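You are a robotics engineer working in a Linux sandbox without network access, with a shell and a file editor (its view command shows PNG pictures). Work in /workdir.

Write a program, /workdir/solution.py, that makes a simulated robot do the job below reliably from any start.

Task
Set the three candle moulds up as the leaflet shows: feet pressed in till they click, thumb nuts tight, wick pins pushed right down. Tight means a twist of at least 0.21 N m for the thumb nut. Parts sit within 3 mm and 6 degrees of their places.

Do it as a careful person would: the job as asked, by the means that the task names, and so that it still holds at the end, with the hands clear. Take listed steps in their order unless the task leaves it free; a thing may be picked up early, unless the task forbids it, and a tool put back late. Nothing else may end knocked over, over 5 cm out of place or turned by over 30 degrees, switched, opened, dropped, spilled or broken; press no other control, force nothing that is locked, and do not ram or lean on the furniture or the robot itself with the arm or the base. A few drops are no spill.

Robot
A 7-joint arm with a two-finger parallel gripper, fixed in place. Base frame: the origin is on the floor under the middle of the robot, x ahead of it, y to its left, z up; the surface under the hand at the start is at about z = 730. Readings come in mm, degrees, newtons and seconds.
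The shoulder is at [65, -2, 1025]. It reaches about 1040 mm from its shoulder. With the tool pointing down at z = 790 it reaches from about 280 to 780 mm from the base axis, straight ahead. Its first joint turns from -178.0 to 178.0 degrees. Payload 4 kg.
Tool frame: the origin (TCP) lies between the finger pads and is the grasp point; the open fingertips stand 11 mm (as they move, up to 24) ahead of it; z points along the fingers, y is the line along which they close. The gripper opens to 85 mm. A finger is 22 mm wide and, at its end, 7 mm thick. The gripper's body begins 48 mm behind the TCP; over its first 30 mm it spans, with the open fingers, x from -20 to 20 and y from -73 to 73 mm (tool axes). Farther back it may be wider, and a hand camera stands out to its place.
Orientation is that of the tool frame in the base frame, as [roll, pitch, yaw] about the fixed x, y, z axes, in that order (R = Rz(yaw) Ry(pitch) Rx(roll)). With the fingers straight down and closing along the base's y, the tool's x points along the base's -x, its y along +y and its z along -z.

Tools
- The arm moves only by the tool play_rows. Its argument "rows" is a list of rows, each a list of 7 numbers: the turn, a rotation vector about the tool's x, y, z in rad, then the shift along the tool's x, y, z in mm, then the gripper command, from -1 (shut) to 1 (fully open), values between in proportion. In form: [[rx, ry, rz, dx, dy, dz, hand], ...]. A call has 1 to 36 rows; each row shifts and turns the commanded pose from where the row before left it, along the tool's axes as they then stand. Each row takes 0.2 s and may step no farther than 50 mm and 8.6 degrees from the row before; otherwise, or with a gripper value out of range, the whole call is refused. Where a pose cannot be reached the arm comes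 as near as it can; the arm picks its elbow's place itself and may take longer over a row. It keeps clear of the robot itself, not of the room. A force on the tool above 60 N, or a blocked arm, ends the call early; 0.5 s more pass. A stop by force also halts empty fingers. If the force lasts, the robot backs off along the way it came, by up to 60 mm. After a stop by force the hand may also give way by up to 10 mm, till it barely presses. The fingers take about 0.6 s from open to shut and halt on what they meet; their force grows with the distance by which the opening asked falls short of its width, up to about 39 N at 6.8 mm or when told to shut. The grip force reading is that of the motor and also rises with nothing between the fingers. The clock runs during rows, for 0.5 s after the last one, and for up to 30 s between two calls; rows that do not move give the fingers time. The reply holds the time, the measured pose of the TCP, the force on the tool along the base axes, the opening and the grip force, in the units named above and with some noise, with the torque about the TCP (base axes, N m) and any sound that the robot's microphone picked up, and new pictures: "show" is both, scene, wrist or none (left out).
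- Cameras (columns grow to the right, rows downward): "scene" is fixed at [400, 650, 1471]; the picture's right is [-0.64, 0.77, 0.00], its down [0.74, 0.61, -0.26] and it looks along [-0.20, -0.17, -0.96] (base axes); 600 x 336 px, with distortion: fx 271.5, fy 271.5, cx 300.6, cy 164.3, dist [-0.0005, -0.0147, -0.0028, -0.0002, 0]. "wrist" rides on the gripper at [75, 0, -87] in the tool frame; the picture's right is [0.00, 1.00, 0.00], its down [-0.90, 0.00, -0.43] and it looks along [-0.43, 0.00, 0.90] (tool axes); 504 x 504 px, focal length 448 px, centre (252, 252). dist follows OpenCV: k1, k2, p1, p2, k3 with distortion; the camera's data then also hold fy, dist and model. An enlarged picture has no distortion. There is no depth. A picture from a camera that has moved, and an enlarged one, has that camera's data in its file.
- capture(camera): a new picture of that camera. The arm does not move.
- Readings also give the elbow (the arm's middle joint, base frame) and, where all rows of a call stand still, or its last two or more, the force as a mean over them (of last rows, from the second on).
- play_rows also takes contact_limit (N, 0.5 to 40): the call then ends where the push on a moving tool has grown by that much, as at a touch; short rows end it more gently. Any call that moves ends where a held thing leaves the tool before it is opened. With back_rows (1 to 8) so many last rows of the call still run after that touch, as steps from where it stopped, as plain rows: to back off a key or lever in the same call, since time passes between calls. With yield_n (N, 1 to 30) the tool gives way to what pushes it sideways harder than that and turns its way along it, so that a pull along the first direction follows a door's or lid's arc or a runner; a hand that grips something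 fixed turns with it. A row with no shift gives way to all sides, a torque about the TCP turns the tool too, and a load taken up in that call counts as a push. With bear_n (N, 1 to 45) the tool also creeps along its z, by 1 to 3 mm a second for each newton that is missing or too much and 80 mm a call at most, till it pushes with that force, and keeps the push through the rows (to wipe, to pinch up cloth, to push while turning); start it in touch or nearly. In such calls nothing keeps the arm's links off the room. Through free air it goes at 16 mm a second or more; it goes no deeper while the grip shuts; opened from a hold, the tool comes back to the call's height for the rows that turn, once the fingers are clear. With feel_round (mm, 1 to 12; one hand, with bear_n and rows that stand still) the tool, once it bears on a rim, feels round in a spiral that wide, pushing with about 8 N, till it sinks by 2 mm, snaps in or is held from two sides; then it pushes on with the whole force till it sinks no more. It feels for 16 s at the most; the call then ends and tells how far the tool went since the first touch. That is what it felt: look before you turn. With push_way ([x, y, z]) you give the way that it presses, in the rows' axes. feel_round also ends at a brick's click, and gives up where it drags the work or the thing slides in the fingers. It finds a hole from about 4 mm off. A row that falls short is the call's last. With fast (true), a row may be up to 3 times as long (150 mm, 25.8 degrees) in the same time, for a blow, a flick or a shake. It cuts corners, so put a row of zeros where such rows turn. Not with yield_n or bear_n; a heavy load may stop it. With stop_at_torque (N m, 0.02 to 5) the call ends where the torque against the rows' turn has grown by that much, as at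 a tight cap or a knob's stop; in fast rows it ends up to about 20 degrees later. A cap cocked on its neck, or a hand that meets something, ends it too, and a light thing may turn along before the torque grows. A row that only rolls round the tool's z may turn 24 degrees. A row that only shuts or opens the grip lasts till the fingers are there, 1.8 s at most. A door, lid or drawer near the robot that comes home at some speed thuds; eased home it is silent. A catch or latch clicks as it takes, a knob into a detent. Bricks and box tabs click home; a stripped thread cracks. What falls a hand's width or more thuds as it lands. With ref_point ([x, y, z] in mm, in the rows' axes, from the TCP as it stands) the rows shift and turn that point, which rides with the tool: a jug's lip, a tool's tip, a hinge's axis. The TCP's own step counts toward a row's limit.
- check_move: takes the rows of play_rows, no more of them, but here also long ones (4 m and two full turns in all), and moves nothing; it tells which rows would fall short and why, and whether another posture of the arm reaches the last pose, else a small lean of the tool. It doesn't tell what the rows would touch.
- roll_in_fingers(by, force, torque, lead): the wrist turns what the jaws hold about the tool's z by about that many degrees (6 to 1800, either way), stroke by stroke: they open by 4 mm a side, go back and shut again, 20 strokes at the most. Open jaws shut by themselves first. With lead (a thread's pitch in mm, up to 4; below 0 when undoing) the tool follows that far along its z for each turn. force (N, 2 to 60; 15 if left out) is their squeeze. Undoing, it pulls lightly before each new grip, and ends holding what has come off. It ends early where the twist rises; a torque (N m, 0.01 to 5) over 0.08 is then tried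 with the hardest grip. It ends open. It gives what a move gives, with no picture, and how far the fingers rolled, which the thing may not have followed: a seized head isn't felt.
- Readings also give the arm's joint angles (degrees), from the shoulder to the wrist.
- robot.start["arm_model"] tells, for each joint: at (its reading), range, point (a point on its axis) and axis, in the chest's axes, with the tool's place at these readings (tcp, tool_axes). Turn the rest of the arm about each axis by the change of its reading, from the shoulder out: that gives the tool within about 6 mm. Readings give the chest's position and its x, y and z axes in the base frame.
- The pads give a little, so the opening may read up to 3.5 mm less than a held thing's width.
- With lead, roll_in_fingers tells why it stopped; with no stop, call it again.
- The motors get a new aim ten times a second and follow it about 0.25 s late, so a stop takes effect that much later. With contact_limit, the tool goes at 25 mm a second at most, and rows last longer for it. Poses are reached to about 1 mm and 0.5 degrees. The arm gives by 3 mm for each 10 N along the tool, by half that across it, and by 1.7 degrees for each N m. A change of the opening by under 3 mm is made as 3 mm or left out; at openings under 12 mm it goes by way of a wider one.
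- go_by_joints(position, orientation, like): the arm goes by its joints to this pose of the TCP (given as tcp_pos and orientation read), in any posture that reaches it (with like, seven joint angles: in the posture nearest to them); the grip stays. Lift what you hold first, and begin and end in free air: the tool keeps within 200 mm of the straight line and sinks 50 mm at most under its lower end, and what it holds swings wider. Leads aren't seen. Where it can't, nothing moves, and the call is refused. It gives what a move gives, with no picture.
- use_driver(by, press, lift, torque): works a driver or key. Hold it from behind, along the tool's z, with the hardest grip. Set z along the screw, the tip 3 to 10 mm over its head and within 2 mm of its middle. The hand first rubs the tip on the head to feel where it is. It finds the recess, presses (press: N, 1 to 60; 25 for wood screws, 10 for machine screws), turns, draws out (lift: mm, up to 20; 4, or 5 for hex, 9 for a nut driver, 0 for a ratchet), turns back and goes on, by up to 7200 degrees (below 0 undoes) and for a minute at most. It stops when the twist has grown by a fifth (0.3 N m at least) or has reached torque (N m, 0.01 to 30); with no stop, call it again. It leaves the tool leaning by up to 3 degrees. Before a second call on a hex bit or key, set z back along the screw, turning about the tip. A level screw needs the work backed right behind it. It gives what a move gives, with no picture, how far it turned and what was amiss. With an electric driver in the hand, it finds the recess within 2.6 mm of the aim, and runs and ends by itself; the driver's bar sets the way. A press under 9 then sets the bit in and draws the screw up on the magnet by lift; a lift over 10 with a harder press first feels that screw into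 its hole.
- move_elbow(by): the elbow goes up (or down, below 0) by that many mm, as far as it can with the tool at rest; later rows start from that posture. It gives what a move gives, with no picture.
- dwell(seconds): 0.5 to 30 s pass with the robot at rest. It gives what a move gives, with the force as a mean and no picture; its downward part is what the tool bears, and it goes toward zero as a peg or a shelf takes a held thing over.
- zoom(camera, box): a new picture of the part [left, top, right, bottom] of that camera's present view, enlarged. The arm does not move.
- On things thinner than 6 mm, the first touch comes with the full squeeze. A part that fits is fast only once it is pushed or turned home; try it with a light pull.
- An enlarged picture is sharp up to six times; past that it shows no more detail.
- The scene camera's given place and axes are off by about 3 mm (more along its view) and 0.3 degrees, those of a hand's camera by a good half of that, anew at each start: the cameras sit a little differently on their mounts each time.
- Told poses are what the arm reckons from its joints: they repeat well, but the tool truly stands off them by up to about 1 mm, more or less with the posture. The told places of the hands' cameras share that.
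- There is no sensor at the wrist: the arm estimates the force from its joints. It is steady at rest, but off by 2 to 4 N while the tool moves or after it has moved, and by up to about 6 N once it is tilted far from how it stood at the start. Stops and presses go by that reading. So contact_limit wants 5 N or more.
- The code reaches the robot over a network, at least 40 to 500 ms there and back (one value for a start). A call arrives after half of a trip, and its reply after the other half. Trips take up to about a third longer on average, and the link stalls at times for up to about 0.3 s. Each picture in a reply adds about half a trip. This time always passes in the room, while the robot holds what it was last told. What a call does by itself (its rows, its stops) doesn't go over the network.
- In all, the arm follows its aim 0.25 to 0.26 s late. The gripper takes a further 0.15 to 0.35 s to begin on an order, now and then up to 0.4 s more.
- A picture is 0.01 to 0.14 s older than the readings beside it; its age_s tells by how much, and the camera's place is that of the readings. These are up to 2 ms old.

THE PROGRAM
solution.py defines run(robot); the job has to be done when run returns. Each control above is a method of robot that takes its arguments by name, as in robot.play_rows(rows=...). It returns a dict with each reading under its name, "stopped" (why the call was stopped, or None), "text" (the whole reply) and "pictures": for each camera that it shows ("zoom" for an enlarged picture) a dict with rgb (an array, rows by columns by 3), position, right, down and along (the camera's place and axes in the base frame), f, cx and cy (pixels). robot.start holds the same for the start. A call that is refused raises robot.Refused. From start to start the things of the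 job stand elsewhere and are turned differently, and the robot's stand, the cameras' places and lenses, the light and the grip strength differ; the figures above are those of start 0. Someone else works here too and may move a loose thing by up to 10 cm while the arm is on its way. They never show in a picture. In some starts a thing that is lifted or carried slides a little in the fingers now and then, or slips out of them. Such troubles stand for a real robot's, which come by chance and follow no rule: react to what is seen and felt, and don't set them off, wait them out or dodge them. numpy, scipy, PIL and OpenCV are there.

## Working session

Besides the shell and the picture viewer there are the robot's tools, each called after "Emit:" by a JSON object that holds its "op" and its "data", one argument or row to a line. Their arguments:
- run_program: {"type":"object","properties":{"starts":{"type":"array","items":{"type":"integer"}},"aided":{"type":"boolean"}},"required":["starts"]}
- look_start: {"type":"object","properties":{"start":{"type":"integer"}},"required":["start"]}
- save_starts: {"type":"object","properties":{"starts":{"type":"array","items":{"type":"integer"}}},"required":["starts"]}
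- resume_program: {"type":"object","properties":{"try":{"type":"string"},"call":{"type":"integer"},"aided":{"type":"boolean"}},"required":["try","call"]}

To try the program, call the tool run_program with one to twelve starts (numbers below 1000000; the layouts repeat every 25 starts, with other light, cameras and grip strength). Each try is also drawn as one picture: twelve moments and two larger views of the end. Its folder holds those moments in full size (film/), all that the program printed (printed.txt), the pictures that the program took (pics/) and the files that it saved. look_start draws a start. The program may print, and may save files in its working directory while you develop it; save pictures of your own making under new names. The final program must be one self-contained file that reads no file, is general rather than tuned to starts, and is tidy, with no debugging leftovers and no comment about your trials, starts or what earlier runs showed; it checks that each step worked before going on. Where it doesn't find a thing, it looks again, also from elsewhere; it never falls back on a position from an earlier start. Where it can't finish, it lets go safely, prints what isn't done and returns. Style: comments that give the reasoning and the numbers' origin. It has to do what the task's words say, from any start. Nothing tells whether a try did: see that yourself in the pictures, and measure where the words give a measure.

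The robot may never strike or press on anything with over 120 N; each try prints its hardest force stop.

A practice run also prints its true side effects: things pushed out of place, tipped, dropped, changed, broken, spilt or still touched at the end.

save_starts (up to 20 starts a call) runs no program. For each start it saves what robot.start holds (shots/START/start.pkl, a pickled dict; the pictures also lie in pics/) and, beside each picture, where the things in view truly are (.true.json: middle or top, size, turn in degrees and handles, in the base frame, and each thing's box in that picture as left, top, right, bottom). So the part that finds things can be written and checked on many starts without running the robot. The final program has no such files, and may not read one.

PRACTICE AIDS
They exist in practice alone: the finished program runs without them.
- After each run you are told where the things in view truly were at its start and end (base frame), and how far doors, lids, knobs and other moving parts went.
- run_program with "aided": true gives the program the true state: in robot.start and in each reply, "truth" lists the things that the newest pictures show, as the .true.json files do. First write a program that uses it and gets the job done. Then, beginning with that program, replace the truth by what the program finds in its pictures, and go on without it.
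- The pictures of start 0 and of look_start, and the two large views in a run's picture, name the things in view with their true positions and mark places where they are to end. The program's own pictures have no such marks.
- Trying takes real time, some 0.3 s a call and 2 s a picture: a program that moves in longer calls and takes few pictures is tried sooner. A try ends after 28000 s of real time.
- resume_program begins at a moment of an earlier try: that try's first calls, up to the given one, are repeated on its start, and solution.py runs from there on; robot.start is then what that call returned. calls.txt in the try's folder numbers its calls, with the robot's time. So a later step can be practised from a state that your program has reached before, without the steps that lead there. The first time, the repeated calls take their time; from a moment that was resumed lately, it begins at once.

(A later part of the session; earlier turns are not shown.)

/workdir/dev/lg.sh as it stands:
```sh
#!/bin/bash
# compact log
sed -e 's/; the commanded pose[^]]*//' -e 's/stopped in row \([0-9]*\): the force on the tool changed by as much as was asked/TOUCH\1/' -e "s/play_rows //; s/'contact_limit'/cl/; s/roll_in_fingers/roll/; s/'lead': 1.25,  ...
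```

Emit:
{"op": "run_program", "data": {
  "starts": [526,529,531,535,538,541,543,545,547,549],
  "aided": true
}}

```text
start 526: the program ran to its end; ended at 1706 s after 752 calls; force stops 0; side effects: none; picture: runs/067_start526/film.png
truly, at the start (base frame, mm): square mould tube middle [590.0, 100.0, 779.0], turned -48.0 degrees; wick pin middle [604.0, 430.0, 799.0], turned -90.0 degrees; round mould tube middle [458.0, 176.0, 779.0], turned 16.0 degrees; wick pin middle [604.0, 371.0, 799.0], turned -90.0 degrees; six-sided mould tube middle [407.0, 17.0, 754.0], turned 6.0 degrees; wick pin middle [604.0, 309.0, 799.0], turned -90.0 degrees; wick bridge middle [398.0, 370.0, 746.0], turned -90.0 degrees; square mould foot middle [501.0, 624.0, 753.0], turned -161.0 degrees; round mould foot middle [390.0, 648.0, 753.0], turned -101.0 degrees; six-sided mould foot middle [325.0, 376.0, 753.0], turned 168.0 degrees; thumb nut middle [354.0, 516.0, 747.0], turned 25.0 degrees; thumb nut middle [335.0, 300.0, 747.0], turned -90.0 degrees; leaf cloth middle [634.0, -62.0, 751.0], its own corners [[535.0, -50.0, 740.0], [623.0, -29.0, 731.0], [789.0, 1.0, 740.0], [634.0, -172.0, 732.0]], 28% lying open; candle tin lid middle [730.0, 110.0, 737.0], turned -90.0 degrees
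truly, at the end (base frame, mm): square mould tube middle [502.0, 445.0, 808.0], turned 90.0 degrees; wick pin middle [501.0, 294.0, 822.0], turned 130.0 degrees; round mould tube middle [500.0, 370.0, 808.0], turned 93.0 degrees; wick pin middle [502.0, 444.0, 822.0], turned -84.0 degrees; six-sided mould tube middle [500.0, 295.0, 808.0], turned -30.0 degrees; wick pin middle [502.0, 370.0, 822.0], turned -69.0 degrees; wick bridge middle [501.0, 370.0, 855.0], turned -90.0 degrees; square mould foot middle [501.0, 445.0, 765.0], turned -90.0 degrees; round mould foot middle [501.0, 370.0, 765.0], turned -32.0 degrees; six-sided mould foot middle [500.0, 295.0, 765.0], turned 90.0 degrees; thumb nut middle [501.0, 494.0, 870.0], turned -6.0 degrees; thumb nut middle [500.0, 246.0, 870.0], turned -62.0 degrees; mould base plate middle [501.0, 370.0, 809.0], turned -90.0 degrees; candle mould board middle [470.0, 370.0, 754.0], turned -90.0 degrees; candle mould leaflet middle [810.0, 389.0, 863.0], turned -86.0 degrees
Trouble: the six-sided foot slipped out.
Trouble: the square tube slipped out.
Trouble: there is no room to take the square tube.
Trouble: the fingers didn't get the thumb nut.
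Trouble: the thumb nut slipped out.
The moulds are set up.

start 529: the program ran to its end; ended at 1140 s after 509 calls; force stops 0; side effects: none; picture: runs/067_start529/film.png
truly, at the start (base frame, mm): square mould tube middle [602.0, 177.0, 777.0], turned -138.0 degrees; wick pin middle [554.0, 480.0, 799.0], turned -90.0 degrees; round mould tube middle [318.0, 160.0, 779.0], turned 14.0 degrees; wick pin middle [554.0, 421.0, 799.0], turned -90.0 degrees; six-sided mould tube middle [263.0, 280.0, 779.0], turned -61.0 degrees; wick pin middle [554.0, 359.0, 799.0], turned -90.0 degrees; wick bridge middle [348.0, 420.0, 746.0], turned -90.0 degrees; square mould foot middle [474.0, 622.0, 753.0], turned 53.0 degrees; round mould foot middle [565.0, 688.0, 753.0], turned 7.0 degrees; six-sided mould foot middle [342.0, 640.0, 753.0], turned 149.0 degrees; thumb nut middle [253.0, 517.0, 747.0], turned 70.0 degrees; thumb nut middle [253.0, 350.0, 747.0], turned 130.0 degrees; leaf cloth middle [584.0, -12.0, 751.0], its own corners [[485.0, 0.0, 740.0], [573.0, 21.0, 731.0], [739.0, 51.0, 740.0], [584.0, -122.0, 732.0]], 28% lying open; candle tin lid middle [680.0, 160.0, 737.0], turned -90.0 degrees; mould base plate middle [450.0, 420.0, 809.0], turned -90.0 degrees; candle mould board middle [420.0, 420.0, 754.0], turned -90.0 degrees
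truly, at the end (base frame, mm): square mould tube middle [450.0, 496.0, 808.0], turned -90.0 degrees; wick pin middle [554.0, 480.0, 799.0], turned -90.0 degrees; round mould tube middle [450.0, 420.0, 808.0], turned 96.0 degrees; wick pin middle [554.0, 421.0, 799.0], turned -90.0 degrees; six-sided mould tube middle [451.0, 345.0, 808.0], turned 30.0 degrees; wick pin middle [554.0, 359.0, 799.0], turned -90.0 degrees; wick bridge middle [378.0, 226.0, 751.0], turned -90.0 degrees; square mould foot middle [450.0, 495.0, 765.0], turned 90.0 degrees; round mould foot middle [450.0, 420.0, 765.0], turned -127.0 degrees; six-sided mould foot middle [450.0, 345.0, 765.0], turned -90.0 degrees; thumb nut middle [253.0, 517.0, 747.0], turned 70.0 degrees; thumb nut middle [253.0, 350.0, 747.0], turned 130.0 degrees; mould base plate middle [450.0, 420.0, 809.0], turned -90.0 degrees; candle mould board middle [420.0, 420.0, 754.0], turned -90.0 degrees; candle mould leaflet middle [759.0, 488.0, 863.0], turned -86.0 degrees
Trouble: the square foot slipped out.
Trouble: the square tube slipped out.
Trouble: the bridge slipped out.
Trouble: the bridge slipped out.
Trouble: there is no room to take the bridge.
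Trouble: there is no room to take the bridge.
Trouble: there is no room to take the bridge.
Trouble: there is no room to take the bridge.
Trouble: there is no room to take the bridge.
Trouble: there is no room to take the bridge.
Trouble: there is no room to take the bridge.
Trouble: there is no room to take the bridge.
Not done. Still left: 1 bridge to fit, 2 thumb nuts to fit, 3 wick pins to fit, the thumb nuts to tighten.

start 531: the program ran to its end; ended at 1425 s after 670 calls; force stops 0; side effects: none; picture: runs/067_start531/film.png
truly, at the start (base frame, mm): square mould tube middle [458.0, 220.0, 779.0], turned -82.0 degrees; wick pin middle [554.0, 480.0, 799.0], turned -90.0 degrees; round mould tube middle [275.0, 257.0, 779.0], turned -83.0 degrees; wick pin middle [554.0, 421.0, 799.0], turned -90.0 degrees; six-sided mould tube middle [387.0, 191.0, 779.0], turned 176.0 degrees; wick pin middle [554.0, 359.0, 799.0], turned -90.0 degrees; wick bridge middle [348.0, 420.0, 746.0], turned -90.0 degrees; square mould foot middle [427.0, 606.0, 753.0], turned 83.0 degrees; round mould foot middle [566.0, 655.0, 753.0], turned 28.0 degrees; six-sided mould foot middle [293.0, 723.0, 750.0], turned -104.0 degrees; thumb nut middle [302.0, 564.0, 747.0], turned 151.0 degrees; thumb nut middle [240.0, 356.0, 740.0], turned 119.0 degrees
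truly, at the end (base frame, mm): square mould tube middle [451.0, 495.0, 808.0], turned -90.0 degrees; wick pin middle [451.0, 419.0, 822.0], turned 112.0 degrees; round mould tube middle [451.0, 420.0, 808.0], turned 10.0 degrees; wick pin middle [452.0, 495.0, 822.0], turned -89.0 degrees; six-sided mould tube middle [451.0, 344.0, 808.0], turned -150.0 degrees; wick pin middle [451.0, 344.0, 822.0], turned -1.0 degrees; wick bridge middle [451.0, 419.0, 855.0], turned -90.0 degrees; square mould foot middle [451.0, 495.0, 765.0], turned 179.0 degrees; round mould foot middle [451.0, 420.0, 765.0], turned 49.0 degrees; six-sided mould foot middle [451.0, 345.0, 765.0], turned 150.0 degrees; thumb nut middle [451.0, 296.0, 870.0], turned -174.0 degrees; thumb nut middle [451.0, 544.0, 870.0], turned -71.0 degrees; mould base plate middle [451.0, 420.0, 809.0], turned -90.0 degrees; candle mould board middle [420.0, 420.0, 754.0], turned -90.0 degrees; candle mould leaflet middle [724.0, 504.0, 863.0], turned -92.0 degrees
Trouble: the six-sided foot slipped out.
Trouble: the six-sided tube slipped out.
Trouble: the thumb nut slipped out.
The moulds are set up.

start 535: the program ran to its end; ended at 1791 s after 782 calls; force stops 0; side effects: none; picture: runs/067_start535/film.png
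truly, at the start (base frame, mm): square mould tube middle [660.0, 156.0, 779.0], turned 160.0 degrees; wick pin middle [654.0, 430.0, 799.0], turned -90.0 degrees; round mould tube middle [403.0, 183.0, 779.0], turned -102.0 degrees; wick pin middle [654.0, 371.0, 799.0], turned -90.0 degrees; six-sided mould tube middle [538.0, 123.0, 779.0], turned 139.0 degrees; wick pin middle [654.0, 309.0, 799.0], turned -90.0 degrees; wick bridge middle [448.0, 370.0, 746.0], turned -90.0 degrees; square mould foot middle [504.0, 630.0, 753.0], turned -33.0 degrees; round mould foot middle [617.0, 577.0, 753.0], turned -139.0 degrees; six-sided mould foot middle [376.0, 569.0, 753.0], turned 57.0 degrees; thumb nut middle [381.0, 411.0, 747.0], turned 139.0 degrees; thumb nut middle [353.0, 238.0, 747.0], turned -84.0 degrees; leaf cloth middle [684.0, -62.0, 751.0], its own corners [[585.0, -51.0, 740.0], [673.0, -29.0, 731.0], [839.0, 1.0, 740.0], [684.0, -172.0, 732.0]], 28% lying open; mould base plate middle [550.0, 370.0, 809.0], turned -90.0 degrees; candle mould board middle [520.0, 370.0, 754.0], turned -90.0 degrees; candle tin lid middle [780.0, 110.0, 737.0], turned -90.0 degrees
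truly, at the end (base frame, mm): square mould tube middle [550.0, 445.0, 808.0], turned -180.0 degrees; wick pin middle [551.0, 371.0, 822.0], turned -121.0 degrees; round mould tube middle [550.0, 371.0, 808.0], turned -50.0 degrees; wick pin middle [551.0, 445.0, 822.0], turned -83.0 degrees; six-sided mould tube middle [551.0, 295.0, 808.0], turned -150.0 degrees; wick pin middle [551.0, 295.0, 822.0], turned -67.0 degrees; wick bridge middle [551.0, 370.0, 855.0], turned -90.0 degrees; square mould foot middle [551.0, 445.0, 765.0], turned -1.0 degrees; round mould foot middle [550.0, 370.0, 765.0], turned -173.0 degrees; six-sided mould foot middle [550.0, 295.0, 765.0], turned -30.0 degrees; thumb nut middle [551.0, 494.0, 870.0], turned 108.0 degrees; thumb nut middle [550.0, 246.0, 870.0], turned -38.0 degrees; mould base plate middle [550.0, 370.0, 809.0], turned -90.0 degrees; candle mould board middle [520.0, 370.0, 754.0], turned -90.0 degrees; candle mould leaflet middle [865.0, 422.0, 863.0], turned -102.0 degrees
Trouble: the round foot slipped out.
Trouble: the round tube slipped out.
Trouble: there is no room to take the round tube.
Trouble: the thumb nut slipped out.
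The moulds are set up.

start 538: the program ran to its end; ended at 1601 s after 687 calls; force stops 0; side effects: none; picture: runs/067_start538/film.png
truly, at the start (base frame, mm): square mould tube middle [367.0, 218.0, 779.0], turned 148.0 degrees; wick pin middle [604.0, 480.0, 799.0], turned -90.0 degrees; round mould tube middle [378.0, 134.0, 779.0], turned 45.0 degrees; wick pin middle [604.0, 421.0, 799.0], turned -90.0 degrees; six-sided mould tube middle [510.0, 228.0, 779.0], turned -70.0 degrees; wick pin middle [604.0, 359.0, 799.0], turned -90.0 degrees; wick bridge middle [398.0, 420.0, 746.0], turned -90.0 degrees; square mould foot middle [337.0, 551.0, 753.0], turned 4.0 degrees; round mould foot middle [497.0, 700.0, 753.0], turned -137.0 degrees; six-sided mould foot middle [411.0, 722.0, 750.0], turned -105.0 degrees; thumb nut middle [335.0, 490.0, 747.0], turned -90.0 degrees; thumb nut middle [305.0, 319.0, 747.0], turned 25.0 degrees; candle mould board middle [470.0, 420.0, 754.0], turned -90.0 degrees; mould base plate middle [500.0, 420.0, 809.0], turned -90.0 degrees
truly, at the end (base frame, mm): square mould tube middle [501.0, 495.0, 808.0], turned 180.0 degrees; wick pin middle [501.0, 419.0, 822.0], turned -180.0 degrees; round mould tube middle [501.0, 420.0, 808.0], turned 141.0 degrees; wick pin middle [501.0, 495.0, 822.0], turned -113.0 degrees; six-sided mould tube middle [500.0, 345.0, 808.0], turned 90.0 degrees; wick pin middle [500.0, 345.0, 822.0], turned 0.0 degrees; wick bridge middle [501.0, 419.0, 855.0], turned -90.0 degrees; square mould foot middle [500.0, 495.0, 765.0], turned 0.0 degrees; round mould foot middle [500.0, 420.0, 765.0], turned 46.0 degrees; six-sided mould foot middle [500.0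, 345.0, 765.0], turned 89.0 degrees; thumb nut middle [501.0, 544.0, 870.0], turned -8.0 degrees; thumb nut middle [500.0, 296.0, 870.0], turned 15.0 degrees; mould base plate middle [500.0, 420.0, 809.0], turned -90.0 degrees; candle mould board middle [470.0, 420.0, 754.0], turned -90.0 degrees; candle mould leaflet middle [779.0, 453.0, 863.0], turned -94.0 degrees; candle tin lid middle [730.0, 160.0, 737.0], turned -90.0 degrees
Trouble: the square foot slipped out.
Trouble: the square tube slipped out.
Trouble: the thumb nut slipped out.
The moulds are set up.

start 541: the program ran to its end; ended at 1698 s after 780 calls; force stops 0; side effects: none; picture: runs/067_start541/film.png
truly, at the start (base frame, mm): square mould tube middle [703.0, -34.0, 777.0], turned -42.0 degrees; wick pin middle [654.0, 280.0, 799.0], turned -90.0 degrees; round mould tube middle [444.0, -61.0, 779.0], turned 44.0 degrees; wick pin middle [654.0, 221.0, 799.0], turned -90.0 degrees; six-sided mould tube middle [481.0, 25.0, 779.0], turned -17.0 degrees; wick pin middle [654.0, 159.0, 799.0], turned -90.0 degrees; wick bridge middle [448.0, 220.0, 746.0], turned -90.0 degrees; square mould foot middle [503.0, 448.0, 753.0], turned -110.0 degrees; round mould foot middle [665.0, 457.0, 753.0], turned 64.0 degrees; six-sided mould foot middle [374.0, 485.0, 753.0], turned 32.0 degrees; thumb nut middle [389.0, 360.0, 747.0], turned 94.0 degrees; thumb nut middle [342.0, 135.0, 742.0], turned -43.0 degrees; candle mould board middle [520.0, 220.0, 754.0], turned -90.0 degrees; mould base plate middle [550.0, 220.0, 809.0], turned -90.0 degrees
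truly, at the end (base frame, mm): square mould tube middle [550.0, 295.0, 808.0], turned 90.0 degrees; wick pin middle [551.0, 294.0, 822.0], turned -92.0 degrees; round mould tube middle [550.0, 219.0, 808.0], turned 90.0 degrees; wick pin middle [550.0, 220.0, 822.0], turned -68.0 degrees; six-sided mould tube middle [551.0, 144.0, 808.0], turned -30.0 degrees; wick pin middle [550.0, 144.0, 822.0], turned -168.0 degrees; wick bridge middle [551.0, 219.0, 855.0], turned -90.0 degrees; square mould foot middle [551.0, 295.0, 765.0], turned -90.0 degrees; round mould foot middle [550.0, 220.0, 765.0], turned 154.0 degrees; six-sided mould foot middle [550.0, 145.0, 765.0], turned 30.0 degrees; thumb nut middle [551.0, 344.0, 870.0], turned -72.0 degrees; thumb nut middle [550.0, 96.0, 870.0], turned -29.0 degrees; mould base plate middle [550.0, 220.0, 809.0], turned -90.0 degrees; candle mould board middle [520.0, 220.0, 754.0], turned -90.0 degrees; candle mould leaflet middle [855.0, 236.0, 863.0], turned -96.0 degrees; candle tin lid middle [780.0, -40.0, 737.0], turned -90.0 degrees
Trouble: the square foot slipped out.
Trouble: the bridge slipped out.
Trouble: the thumb nut slipped out.
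Trouble: the thumb nut can't be made out.
The moulds are set up.

start 543: the program ran to its end; ended at 1349 s after 629 calls; force stops 0; side effects: none; picture: runs/067_start543/film.png
truly, at the start (base frame, mm): square mould tube middle [608.0, 229.0, 779.0], turned 3.0 degrees; wick pin middle [604.0, 480.0, 799.0], turned -90.0 degrees; round mould tube middle [391.0, 297.0, 779.0], turned -172.0 degrees; wick pin middle [604.0, 421.0, 799.0], turned -90.0 degrees; six-sided mould tube middle [330.0, 111.0, 775.0], turned -147.0 degrees; wick pin middle [604.0, 359.0, 799.0], turned -90.0 degrees; wick bridge middle [290.0, 346.0, 742.0], turned -90.0 degrees; square mould foot middle [345.0, 723.0, 751.0], turned -33.0 degrees; round mould foot middle [329.0, 546.0, 753.0], turned 89.0 degrees; six-sided mould foot middle [400.0, 436.0, 753.0], turned -83.0 degrees; thumb nut middle [394.0, 508.0, 747.0], turned 140.0 degrees; thumb nut middle [335.0, 350.0, 747.0], turned -90.0 degrees
truly, at the end (base frame, mm): square mould tube middle [500.0, 495.0, 808.0], turned 0.0 degrees; wick pin middle [499.0, 420.0, 822.0], turned -3.0 degrees; round mould tube middle [499.0, 421.0, 808.0], turned -125.0 degrees; wick pin middle [499.0, 345.0, 822.0], turned -138.0 degrees; six-sided mould tube middle [499.0, 345.0, 808.0], turned -150.0 degrees; wick pin middle [500.0, 494.0, 822.0], turned -121.0 degrees; wick bridge middle [500.0, 420.0, 855.0], turned -90.0 degrees; square mould foot middle [500.0, 495.0, 765.0], turned 90.0 degrees; round mould foot middle [500.0, 420.0, 765.0], turned 89.0 degrees; six-sided mould foot middle [500.0, 345.0, 765.0], turned -30.0 degrees; thumb nut middle [500.0, 296.0, 870.0], turned 19.0 degrees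; thumb nut middle [500.0, 544.0, 870.0], turned -7.0 degrees; mould base plate middle [500.0, 420.0, 809.0], turned -90.0 degrees; candle mould board middle [470.0, 420.0, 754.0], turned -90.0 degrees; candle mould leaflet middle [767.0, 467.0, 863.0], turned -86.0 degrees; candle tin lid middle [730.0, 160.0, 737.0], turned -90.0 degrees
Trouble: the square tube slipped out.
Trouble: the thumb nut slipped out.
The moulds are set up.

start 545: the program ran to its end; ended at 1591 s after 779 calls; force stops 0; side effects: none; picture: runs/067_start545/film.png
truly, at the start (base frame, mm): square mould tube middle [534.0, 328.0, 779.0], turned -69.0 degrees; wick pin middle [270.0, 604.0, 799.0], turned 0.0 degrees; round mould tube middle [687.0, 340.0, 754.0], turned 89.0 degrees; wick pin middle [329.0, 604.0, 799.0], turned 0.0 degrees; six-sided mould tube middle [652.0, 664.0, 754.0], turned 131.0 degrees; wick pin middle [391.0, 604.0, 799.0], turned 0.0 degrees; wick bridge middle [330.0, 398.0, 746.0], turned 0.0 degrees; square mould foot middle [122.0, 510.0, 753.0], turned 156.0 degrees; round mould foot middle [198.0, 326.0, 753.0], turned -99.0 degrees; six-sided mould foot middle [106.0, 587.0, 753.0], turned -180.0 degrees; thumb nut middle [286.0, 331.0, 747.0], turned -64.0 degrees; thumb nut middle [476.0, 309.0, 747.0], turned -93.0 degrees; mould base plate middle [330.0, 500.0, 809.0], turned 0.0 degrees; candle mould board middle [330.0, 470.0, 754.0], turned 0.0 degrees
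truly, at the end (base frame, mm): square mould tube middle [255.0, 501.0, 808.0], turned -90.0 degrees; wick pin middle [405.0, 501.0, 822.0], turned 37.0 degrees; round mould tube middle [331.0, 501.0, 808.0], turned -23.0 degrees; wick pin middle [330.0, 500.0, 822.0], turned 15.0 degrees; six-sided mould tube middle [406.0, 500.0, 808.0], turned 180.0 degrees; wick bridge middle [330.0, 500.0, 855.0], turned 0.0 degrees; square mould foot middle [255.0, 500.0, 765.0], turned -180.0 degrees; round mould foot middle [330.0, 500.0, 765.0], turned 128.0 degrees; six-sided mould foot middle [405.0, 500.0, 765.0], turned 120.0 degrees; thumb nut middle [206.0, 500.0, 870.0], turned -95.0 degrees; thumb nut middle [454.0, 500.0, 870.0], turned 90.0 degrees; mould base plate middle [330.0, 500.0, 809.0], turned 0.0 degrees; candle mould board middle [330.0, 470.0, 754.0], turned 0.0 degrees; candle mould leaflet middle [277.0, 813.0, 863.0], turned 9.0 degrees; candle tin lid middle [590.0, 730.0, 737.0], turned 0.0 degrees
Trouble: the round foot slipped out.
Trouble: the round foot slipped out.
Trouble: the six-sided foot slipped out.
Trouble: the square tube slipped out.
Trouble: the thumb nut slipped out.
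Trouble: the thumb nut slipped out.
The moulds are set up.

start 547: the program ran to its end; ended at 1393 s after 656 calls; force stops 0; side effects: none; picture: runs/067_start547/film.png
truly, at the start (base frame, mm): square mould tube middle [634.0, -187.0, 779.0], turned -144.0 degrees; wick pin middle [704.0, 130.0, 799.0], turned -90.0 degrees; round mould tube middle [612.0, -117.0, 779.0], turned -81.0 degrees; wick pin middle [704.0, 71.0, 799.0], turned -90.0 degrees; six-sided mould tube middle [394.0, -231.0, 774.0], turned -164.0 degrees; wick pin middle [704.0, 9.0, 799.0], turned -90.0 degrees; wick bridge middle [507.0, 24.0, 746.0], turned -80.0 degrees; square mould foot middle [410.0, 67.0, 753.0], turned -138.0 degrees; round mould foot middle [591.0, 368.0, 751.0], turned -88.0 degrees; six-sided mould foot middle [392.0, 334.0, 751.0], turned -42.0 degrees; thumb nut middle [390.0, 220.0, 741.0], turned 177.0 degrees; thumb nut middle [437.0, -35.0, 747.0], turned -45.0 degrees; leaf cloth middle [734.0, -362.0, 751.0], its own corners [[635.0, -351.0, 740.0], [723.0, -329.0, 731.0], [889.0, -299.0, 740.0], [734.0, -472.0, 732.0]], 28% lying open
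truly, at the end (base frame, mm): square mould tube middle [601.0, 145.0, 808.0], turned 0.0 degrees; wick pin middle [601.0, 144.0, 822.0], turned -90.0 degrees; round mould tube middle [600.0, 70.0, 808.0], turned 7.0 degrees; wick pin middle [600.0, 70.0, 822.0], turned -33.0 degrees; six-sided mould tube middle [600.0, -6.0, 808.0], turned -90.0 degrees; wick pin middle [600.0, -6.0, 822.0], turned -90.0 degrees; wick bridge middle [600.0, 69.0, 855.0], turned 90.0 degrees; square mould foot middle [600.0, 145.0, 765.0], turned -90.0 degrees; round mould foot middle [600.0, 70.0, 765.0], turned -65.0 degrees; six-sided mould foot middle [600.0, -5.0, 765.0], turned -149.0 degrees; thumb nut middle [600.0, -54.0, 870.0], turned -1.0 degrees; thumb nut middle [600.0, 194.0, 870.0], turned 11.0 degrees; mould base plate middle [600.0, 70.0, 809.0], turned -90.0 degrees; candle mould board middle [570.0, 70.0, 754.0], turned -90.0 degrees; candle mould leaflet middle [895.0, 135.0, 863.0], turned -83.0 degrees; candle tin lid middle [830.0, -190.0, 737.0], turned -90.0 degrees
Trouble: the six-sided foot slipped out.
Trouble: the round tube slipped out.
Trouble: there is no room to take the round tube.
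Trouble: the bridge slipped out.
Trouble: the thumb nut slipped out.
The moulds are set up.

start 549: the program ran to its end; ended at 1519 s after 684 calls; force stops 0; side effects: mould tube was dropped, not set down; mould foot was dropped, not set down; mould nut was dropped, not set down; picture: runs/067_start549/film.png
truly, at the start (base frame, mm): square mould tube middle [544.0, 105.0, 779.0], turned 126.0 degrees; wick pin middle [604.0, 380.0, 799.0], turned -90.0 degrees; round mould tube middle [345.0, 137.0, 779.0], turned 54.0 degrees; wick pin middle [604.0, 321.0, 799.0], turned -90.0 degrees; six-sided mould tube middle [490.0, -17.0, 754.0], turned -157.0 degrees; wick pin middle [604.0, 259.0, 799.0], turned -90.0 degrees; wick bridge middle [398.0, 320.0, 746.0], turned -90.0 degrees; square mould foot middle [476.0, 506.0, 753.0], turned 52.0 degrees; round mould foot middle [630.0, 561.0, 753.0], turned 173.0 degrees; six-sided mould foot middle [347.0, 598.0, 753.0], turned -97.0 degrees; thumb nut middle [347.0, 498.0, 747.0], turned -15.0 degrees; thumb nut middle [335.0, 250.0, 747.0], turned -90.0 degrees; mould base plate middle [500.0, 320.0, 809.0], turned -90.0 degrees; candle mould board middle [470.0, 320.0, 754.0], turned -90.0 degrees
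truly, at the end (base frame, mm): square mould tube middle [500.0, 395.0, 808.0], turned 0.0 degrees; wick pin middle [501.0, 395.0, 822.0], turned -85.0 degrees; round mould tube middle [501.0, 320.0, 808.0], turned 149.0 degrees; wick pin middle [501.0, 320.0, 822.0], turned 64.0 degrees; six-sided mould tube middle [501.0, 245.0, 808.0], turned -90.0 degrees; wick pin middle [500.0, 245.0, 822.0], turned 67.0 degrees; wick bridge middle [501.0, 320.0, 855.0], turned -90.0 degrees; square mould foot middle [501.0, 395.0, 765.0], turned -180.0 degrees; round mould foot middle [501.0, 320.0, 765.0], turned -73.0 degrees; six-sided mould foot middle [500.0, 245.0, 765.0], turned 150.0 degrees; thumb nut middle [500.0, 196.0, 870.0], turned 0.0 degrees; thumb nut middle [501.0, 444.0, 870.0], turned -7.0 degrees; mould base plate middle [501.0, 320.0, 809.0], turned -90.0 degrees; candle mould board middle [470.0, 320.0, 754.0], turned -90.0 degrees; candle mould leaflet middle [804.0, 342.0, 863.0], turned -83.0 degrees; candle tin lid middle [730.0, 60.0, 737.0], turned -90.0 degrees
Trouble: the six-sided foot slipped out.
Trouble: the square tube slipped out.
Trouble: the thumb nut slipped out.
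The moulds are set up.
```

```bash
cd /workdir; ls runs | tail -3; diff -r src tmp/src_065 && echo "src = 065 version"; dev/lg.sh 067_start529 190 | sed -n '/== bridge/,$p' | head -50; grep -h DROP runs/067_start549/log.txt
```

```text
067_start545
067_start547
067_start549
src = 065 version
 295 509 == bridge [347.1 419.1 739. ] y90.0 t0.0 real 560s
 295 509 grasp (0.0, 0.0, 0.0, 0.0, 0.0) direct lean 0
 298 514 gate bridge 0.86 moved [ 0.2 -0. 0. ] tilt 0.0 v44
 304 522 took 24.0
 304 522 ## DROP bridge 0 11 [347.5 418.5 789.2] y89.6 t0.1
 306 525 !! TROUBLE Trouble(the bridge slipped out) check:1540 < _dropping:2260 < hover:1801 < put_in:1867 < install:1951 < finish:2090 < attend_to:2074
 313 536 find bridge 2 [(0.86, [348, 418, 746], 0)] 1s [v45, v46]
 313 536 grasp (0.0, 0.0, 0.0, 0.0, 0.0) direct lean 0
 316 541 gate bridge 0.86 moved [-0.1 0.4 -0. ] tilt 0.0 v47
 322 549 took 24.0
 323 550 * {} [348.4, 418.6, 937.8] F [1.0, 0.0, -1.4] w 0.0 [heard: thud, stopped in row 5: the held thing left the tool]
 323 550 !! TROUBLE Trouble(the bridge slipped out) check:1540 < travel:1553 < _dropping:2261 < hover:1801 < put_in:1867 < install:1951 < finish:2090 < attend_to:2074
 330 560 find bridge 2 [(0.89, [375, 418, 752], 89)] 13s [v48, v49]
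 330 560 !! TROUBLE Cornered(there is no room to take the bridge) choose:1747 < take:1756 < install:1945 < finish:2090 < attend_to:2074
 345 626 find bridge 2 [(0.66, [377, 222, 754], 86), (0.65, [377, 227, 753], 89), (0.65, [377, 227, 753], 89), (0.65, [377, 227, 753], 89)] 20s [v50, v51]
 345 626 !! TROUBLE Cornered(there is no room to take the bridge) choose:1747 < take:1756 < install:1945 < finish:2090 < attend_to:2074
 362 666 find bridge 8 [(0.69, [205, 477, 742], 83)] 24s 
 362 666 !! TROUBLE Cornered(there is no room to take the bridge) choose:1747 < take:1756 < install:1945 < finish:2090 < attend_to:2074
 364 688 * {} [248.9, 510.2, 1092.5] F [0.1, 0.9, -0.3] w 34.1 [out of reach, approached as far as the arm can: row 4 (row 4: the arm would meet the robots body; short by 6.0 mm and 0.0 degr
 374 716 find bridge 2 [(0.5, [205, 493, 742], 83), (0.47, [205, 476, 741], 82), (0.45, [197, 469, 737], 0), (0.45, [197, 488, 737], 0)] 13s [v52, v53]
 390 752 find bridge 8 [(0.7, [206, 494, 742], 80)] 0s 
 390 752 == bridge [212.6 493.7 740.4] y-89.9 t80.5 real 786s
 390 752 !! TROUBLE Cornered(there is no room to take the bridge) choose:1747 < take:1756 < install:1945 < finish:2090 < attend_to:2074
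 395 760 find bridge 2 [(0.53, [205, 494, 741], 83), (0.5, [197, 498, 740], 11), (0.5, [197, 503, 740], 11), (0.49, [205, 494, 742], 87)] 14s [v54, v55]
 395 760 !! TROUBLE Cornered(there is no room to take the bridge) choose:1747 < take:1756 < install:1945 < finish:2090 < attend_to:2074
 412 800 find bridge 8 [(0.61, [200, 623, 737], 0), (0.58, [200, 660, 737], 0), (0.58, [200, 660, 737], 0), (0.56, [200, 623, 737], 0)] 33s 
 416 828 find bridge 2 [(0.51, [206, 561, 759], 88), (0.45, [205, 610, 742], 88), (0.45, [205, 610, 742], 88), (0.45, [199, 562, 737], 0)] 9s [v56, v57]
 420 843 find bridge 2 [(0.32, [579, 422, 750], 19), (0.32, [554, 337, 777], 11), (0.32, [554, 337, 777], 11), (0.32, [554, 337, 777], 11)] 17s [v58, v59]
 424 861 find bridge 2 [(0.47, [204, 448, 742], 87), (0.47, [204, 448, 742], 87), (0.45, [204, 511, 742], 86), (0.4, [199, 455, 737], 0)] 10s [v60, v61]
 428 879 find bridge 2 [(0.29, [555, 466, 867], 0), (0.29, [551, 440, 786], 0), (0.28, [581, 419, 746], 0), (0.28, [551, 438, 786], 0)] 12s [v62, v63]
 432 896 find bridge 2 [(0.39, [553, 376, 786], 0), (0.3, [553, 438, 787], 19), (0.28, [553, 383, 786], 0), (0.28, [553, 383, 786], 0)] 12s [v64, v65]
 432 896 !! TROUBLE Cornered(there is no room to take the bridge) choose:1747 < take:1756 < install:1945 < finish:2090 < attend_to:2074
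 437 914 find bridge 2 [(0.51, [208, 556, 762], 84), (0.42, [208, 546, 762], 87), (0.42, [199, 527, 737], 0), (0.42, [199, 574, 737], 0)] 11s [v66, v67]
 453 949 find bridge 8 [(0.85, [377, 227, 752], 89)] 9s 
 453 949 !! TROUBLE Cornered(there is no room to take the bridge) choose:1747 < take:1756 < install:1945 < finish:2090 < attend_to:2074
 468 1003 find bridge 2 [(0.68, [377, 225, 753], 89)] 0s [v68, v69]
 468 1003 !! TROUBLE Cornered(there is no room to take the bridge) choose:1747 < take:1756 < install:1945 < finish:2090 < attend_to:2074
 485 1030 find bridge 8 [(0.64, [200, 588, 737], 0), (0.63, [205, 506, 741], 84), (0.62, [200, 623, 737], 0), (0.62, [200, 558, 737], 0)] 27s 
 489 1062 find bridge 2 [(0.46, [207, 543, 759], 86), (0.43, [207, 542, 756], 85), (0.4, [199, 543, 744], 47), (0.36, [199, 594, 737], 0)] 8s [v70, v71]
 493 1075 find bridge 2 [(0.46, [205, 456, 742], 87), (0.46, [207, 477, 760], 86), (0.45, [207, 503, 758], 87), (0.42, [200, 555, 743], 48)] 10s [v72, v73]
 497 1092 find bridge 2 [(0.38, [575, 350, 749], 11), (0.38, [575, 350, 749], 11), (0.29, [568, 341, 746], 21), (0.28, [555, 342, 862], 0)] 13s [v74, v75]
 501 1109 find bridge 2 [(0.32, [555, 403, 779], 24), (0.32, [555, 403, 779], 24), (0.3, [554, 464, 786], 3), (0.3, [581, 449, 756], 84)] 13s [v76, v77]
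 505 1127 find bridge 2 [(0.36, [553, 374, 786], 0), (0.34, [553, 386, 786], 0), (0.34, [553, 386, 786], 0), (0.34, [553, 386, 786], 0)] 12s [v78, v79]
 122    232 ## DROP six-sided foot 10 20 [432.2 398.1 893.8] y-3.0 t17.4
 175    321 ## DROP square tube 11 30 [528.4 220.1 905.2] y79.7 t22.6
 319    559 ## DROP thumb nut 8 21 [367.4 297.6 911.6] y21.3 t13.7
```

```bash
cd /workdir && ls && wc -l src/*.py && diff -r src tmp/src_065 && echo same && cat dev/build.sh
```

```text
dev
pics
runs
shots
solution.py
src
start0
survey.py
tmp
   253 src/a_shapes.py
   201 src/b_vision.py
   276 src/c_arm.py
   397 src/d_scene.py
   389 src/e_search.py
   620 src/f_job.py
  2136 total
same
#!/bin/bash
# dev/build.sh [extra files]  -> solution.py
cd /workdir; cat src/*.py "$@" > solution.py; python -c "compile(open('solution.py').read(),'s','exec')"
```

```bash
cd /workdir && cat src/a_shapes.py
```

```text
"""Sets up the candle mould set as its leaflet shows: feet, tubes, bridge, thumb nuts, wick pins.

Every part has a known shape, whose edges are fitted to pictures of the hand's camera. A part is
measured where it lies, again in the fingers, and its place is measured just before it goes in.
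Parts that lie on their side, lean, or are too far off for an upright hand are first stood on a
free spot of the board. Units are mm, degrees and newtons; a pose is a 4 x 4 matrix in the base
frame.
"""
import itertools
import re
from collections import Counter
from contextlib import suppress
from functools import cache, cached_property, partial
from typing import NamedTuple

import cv2
import numpy as np
from scipy import ndimage
from scipy.spatial import cKDTree
from scipy.spatial.transform import Rotation

# ------------------------------------------------------------------------------------------------
# Poses
# ------------------------------------------------------------------------------------------------

UP = np.array([0.0, 0.0, 1.0])
EYE = np.eye(3)
DOWN = np.diag([1.0, -1.0, -1.0])   # the tool pointing down, its camera on the +x side


def first(items):
    return items[0]


def unit(v):
    return v / np.maximum(np.linalg.norm(v, axis=-1, keepdims=True), 1e-9)


def wrap(angle):
    return (angle + 180) % 360 - 180


def turn(axis, angle):
    """Rotation matrix about an axis (a vector, or 0, 1, 2 for x, y, z)."""
    axis = EYE[axis] if isinstance(axis, int) else unit(np.asarray(axis, float))
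    return cv2.Rodrigues(axis * np.radians(angle))[0]


def pose(place=(0, 0, 0), axes=EYE):
    T = np.eye(4)
    T[:3, :3], T[:3, 3] = axes, place
    return T


def inverse(T):
    return pose(-T[:3, :3].T @ T[:3, 3], T[:3, :3].T)


def apply(T, points):
    return np.asarray(points) @ T[:3, :3].T + T[:3, 3]


def shifted(T, by):
    return pose(T[:3, 3] + by, T[:3, :3])


def backed(T, by):
    return shifted(T, -by * T[:3, 2])


def turned(T, R, about):
    return pose(R @ (T[:3, 3] - about) + about, R @ T[:3, :3])


def angle_between(a, b):
    return np.degrees(np.arccos(np.clip(unit(a) @ unit(b), -1, 1)))


def distance(A, B):
    return np.linalg.norm(A[:3, 3] - B[:3, 3])


def turn_between(A, B):
    return np.degrees(np.arccos(np.clip((np.trace(A[:3, :3].T @ B[:3, :3]) - 1) / 2, -1, 1)))


def heading(v):
    return np.degrees(np.arctan2(v[1], v[0]))


def swing(a, b):
    """The smallest rotation that takes direction a to direction b."""
    axis = np.cross(a, b)
    return turn(axis if np.linalg.norm(axis) > 1e-9 else 0, angle_between(a, b))


def levelled(T, z):
    return pose([*T[:2, 3], z], turn(2, heading(T[:3, 0])))


def grid(T, half, step):
    """Points that fill a rectangle with these half sides, round the origin of the frame T."""
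    x, y = (np.arange(-h, h + 0.01, step) for h in np.broadcast_to(half, 2))
    return apply(T, np.stack(np.meshgrid(x, y, [0.0], indexing="ij"), axis=-1).reshape(-1, 3))


# ------------------------------------------------------------------------------------------------
# Shapes. All sizes were measured in enlarged pictures of the parts, to about 0.2 mm. A shape's
# origin is the middle of its underside, as it stands in the finished set.
# ------------------------------------------------------------------------------------------------

TABLE_Z = 730.0
BOARD_THICK = 9.0
BOARD_Z = TABLE_Z + BOARD_THICK
BOARD_HALF = np.array([290.0, 170.0])
PLATE_HALF = np.array([137.0, 39.8])
PLATE_THICK = 12.0
SEAT_HIGH = 6.0
FLANGE_HIGH = 17.0
FOOT_HIGH = 28.0
TUBE_LONG = 80.0
POST_X = 124.0
POST_TOP = 140.3
BRIDGE_THICK = 14.0
BRIDGE_Z = PLATE_THICK + FLANGE_HIGH + TUBE_LONG    # the bridge lies on the tubes
NUT_HIGH = 16.0
NUT_RIM = 10.9                                      # the middle of a nut's rim, above its collar
THREAD_LEAD = 1.25                                  # the posts are M8
THREAD_RUN = 7.4                                    # a nut's way to the bridge, by counting turns
PIN_ROD = 100.0
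PIN_LONG = 121.0
HOLDER_HIGH = 40.0
HOLDER_PLACE = (0, 134, BOARD_THICK)                # the pins' holder is fixed to the board
HOLDER_HOLES = (-60, 0, 60)
ROUND = 32                                          # sides that stand for a circle

# For each mould: its sides, half its flange's width, and its seat's place along the plate.
MOULDS = {"square": (4, 24.5, -75.0), "round": (ROUND, 27.0, 0.0), "six-sided": (6, 26.5, 75.0)}


def lathe(sides, profile, creases=(), ribs=(), x=0.0, stretch=(1, 1)):
    """Faces and edges of a many-sided body with this profile of (half width, height) pairs.

    The rings listed in creases, and the corners along the stretches listed in ribs, always show
    in a picture. Other edges have too little contrast, and count only where they form an outline.
    """
    a = 2 * np.pi * (np.arange(sides) + (0.5 if sides % 4 == 0 else 0)) / sides
    ring = np.c_[np.cos(a), np.sin(a)] / np.cos(np.pi / sides) * stretch
    V = np.array([np.c_[ring * r + [x, 0], np.full(sides, z)] for r, z in profile])
    W = np.roll(V, -1, axis=1)
    faces = np.stack([V[:-1], W[:-1], W[1:], V[1:]], axis=2)
    N = unit(np.cross(faces[:, :, 2] - faces[:, :, 0], faces[:, :, 3] - faces[:, :, 1]))
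    edges = [(V[i, k], W[i, k], N[i - 1, k], N[i, k], i in creases)
             for i in range(1, len(profile) - 1) for k in range(sides)]
    edges += [(V[i, k], V[i + 1, k], N[i, k - 1], N[i, k], i in ribs and sides <= 6)
              for i in range(len(profile) - 1) for k in range(sides)]
    return faces.reshape(-1, 4, 3), [e for e in edges if e[2] @ e[3] < 0.9999]


def block(half, high, **marks):
    return lathe(4, [(0, 0), (1, 0), (1, high), (0, high)], stretch=half, **marks)


def hole(radius, x, z, side):
    """The mouth of a hole in a face at height z that looks up (side 1) or down (side -1)."""
    profile = [(radius + 0.1, z), (radius, z), (radius, z - 0.1 * side)][::side]
    return lathe(16, profile, creases=[1], x=x)


def face_points(face, gap):
    a, b, c, d = face
    u = np.linspace(0, 1, 2 + int(max(np.linalg.norm([b - a, c - d], axis=1)) / gap))[:, None, None]
    v = np.linspace(0, 1, 2 + int(np.linalg.norm(d - a) / gap))[:, None]
    return ((a + u * (b - a)) * (1 - v) + (d + u * (c - d)) * v).reshape(-1, 3)


def thinned(points, cell):
    """One point for each cube of this size: the one farthest out from the points' middle."""
    points = points[np.argsort(-np.linalg.norm(points - points.mean(axis=0), axis=1))]
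    return points[np.unique(np.round(points / cell), axis=0, return_index=True)[1]]


class Shape:
    """Faces that hide things, points along the edges, and a cloud of points on the surface."""

    def __init__(self, pieces, gap=2.0):
        self.pieces = pieces
        self.faces = np.concatenate([faces for faces, _ in pieces])
        a, b, n1, n2, crease = map(np.array, zip(*[e for _, edges in pieces for e in edges]))
        counts = np.maximum(1, np.round(np.linalg.norm(b - a, axis=1) / gap)).astype(int)
        i = np.repeat(np.arange(len(a)), counts)
        t = np.concatenate([(np.arange(n) + 0.5) / n for n in counts])
        self.points = a[i] + t[:, None] * (b - a)[i]
        self.tangents, self.crease = unit(b - a)[i], crease[i]
        self.normals = n1[i], n2[i]
        corners = self.faces.reshape(-1, 3)
        self.low, self.high = corners.min(axis=0), corners.max(axis=0)
        self.middle = (self.low + self.high) / 2
        self.radius = np.linalg.norm(corners - self.middle, axis=1).max()
        self.cloud = thinned(np.concatenate([face_points(face, 3) for face in self.faces]), 4)


def joined(members):
    """One shape made of several, each given with its pose."""
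    return Shape([(apply(T, faces), [(*apply(T, [a, b]), T[:3, :3] @ n1, T[:3, :3] @ n2, crease)
                                     for a, b, n1, n2, crease in edges])
                  for shape, T in members for faces, edges in shape.pieces], gap=2.5)


def foot_shape(sides, r):
    spigot = r - 6.5
    return Shape([lathe(sides, [(0, 0), (r - 0.8, 0), (r, 0.8), (r, FLANGE_HIGH),
                                (spigot, FLANGE_HIGH), (spigot, 23.9), (spigot - 2.5, FOOT_HIGH),
                                (12, FOOT_HIGH), (2.55, 16.6), (2.55, 0), (3, 0)],
                        creases=[3, 4, 6, 7, 8, 9], ribs=[2])])


def tube_shape(sides, r):
    outer, inner = r - 3, r - 6
    return Shape([lathe(sides, [(inner, 1), (inner, 0), (outer, 0), (outer, TUBE_LONG),
                                (inner, TUBE_LONG), (inner, 1)], creases=[1, 2, 3, 4], ribs=[2])])


def plate_shape():
    """The base plate with its three seats and two posts."""
    z, top = PLATE_THICK, PLATE_THICK + SEAT_HIGH
    seats = [lathe(sides, [(r + 4, z), (r + 3.6, z), (r + 3.6, top), (r + 3.1, top),
                           (r + 0.6, top - 2.3), (r + 0.6, z), (r, z)], creases=[1, 5], x=x)
             for sides, r, x in MOULDS.values()]
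    posts = [lathe(16, [(3.85, z), (3.85, POST_TOP - 0.9), (3, POST_TOP), (0, POST_TOP)],
                   creases=[2], x=x) for x in (-POST_X, POST_X)]
    return Shape(seats + posts + [block(PLATE_HALF, z - 0.5)], gap=3)


def bridge_shape():
    holes = [(4.25, -POST_X), (4.25, POST_X)] + [(2.1, x) for _, _, x in MOULDS.values()]
    return Shape([block((137.5, 12), BRIDGE_THICK, creases=[1, 2])]
                 + [hole(r, x, z, side) for r, x in holes
                    for z, side in ((BRIDGE_THICK, 1), (0, -1))], gap=3)


PLATE = plate_shape()
BRIDGE = bridge_shape()
BOARD = Shape([block(BOARD_HALF, BOARD_THICK)], gap=8)
HOLDER = Shape([block((85, 15), HOLDER_HIGH)], gap=3)
NUT = Shape([lathe(12, [(4.2, 2), (4.2, 1.2), (5.3, 0), (7.9, 0), (7.9, 5.8), (13.5, 5.8),
                        (14.5, 6.8), (14.5, 15), (13.5, NUT_HIGH), (4.4, NUT_HIGH), (4.2, 2)],
                   creases=[1, 3, 6, 8, 9])], gap=1.5)
NUT_COLLAR = Shape([lathe(12, [(5.3, 0), (7.9, 0), (7.9, 5.8), (13.5, 5.8)], creases=[1, 2])], 1.5)
PIN_HEAD = Shape([lathe(24, [(2, PIN_ROD), (5.8, PIN_ROD), (7.4, 101), (7.4, 116.5), (5, PIN_LONG),
                             (0, PIN_LONG)], creases=[4])])
PIN_TIP = Shape([lathe(24, [(0, 0), (0.5, 0), (2, 5), (2, 5.1)])], gap=1)
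PIN = Shape(PIN_HEAD.pieces + [lathe(24, [(0, 0), (0.5, 0), (2, 5), (2, PIN_ROD)])])
```

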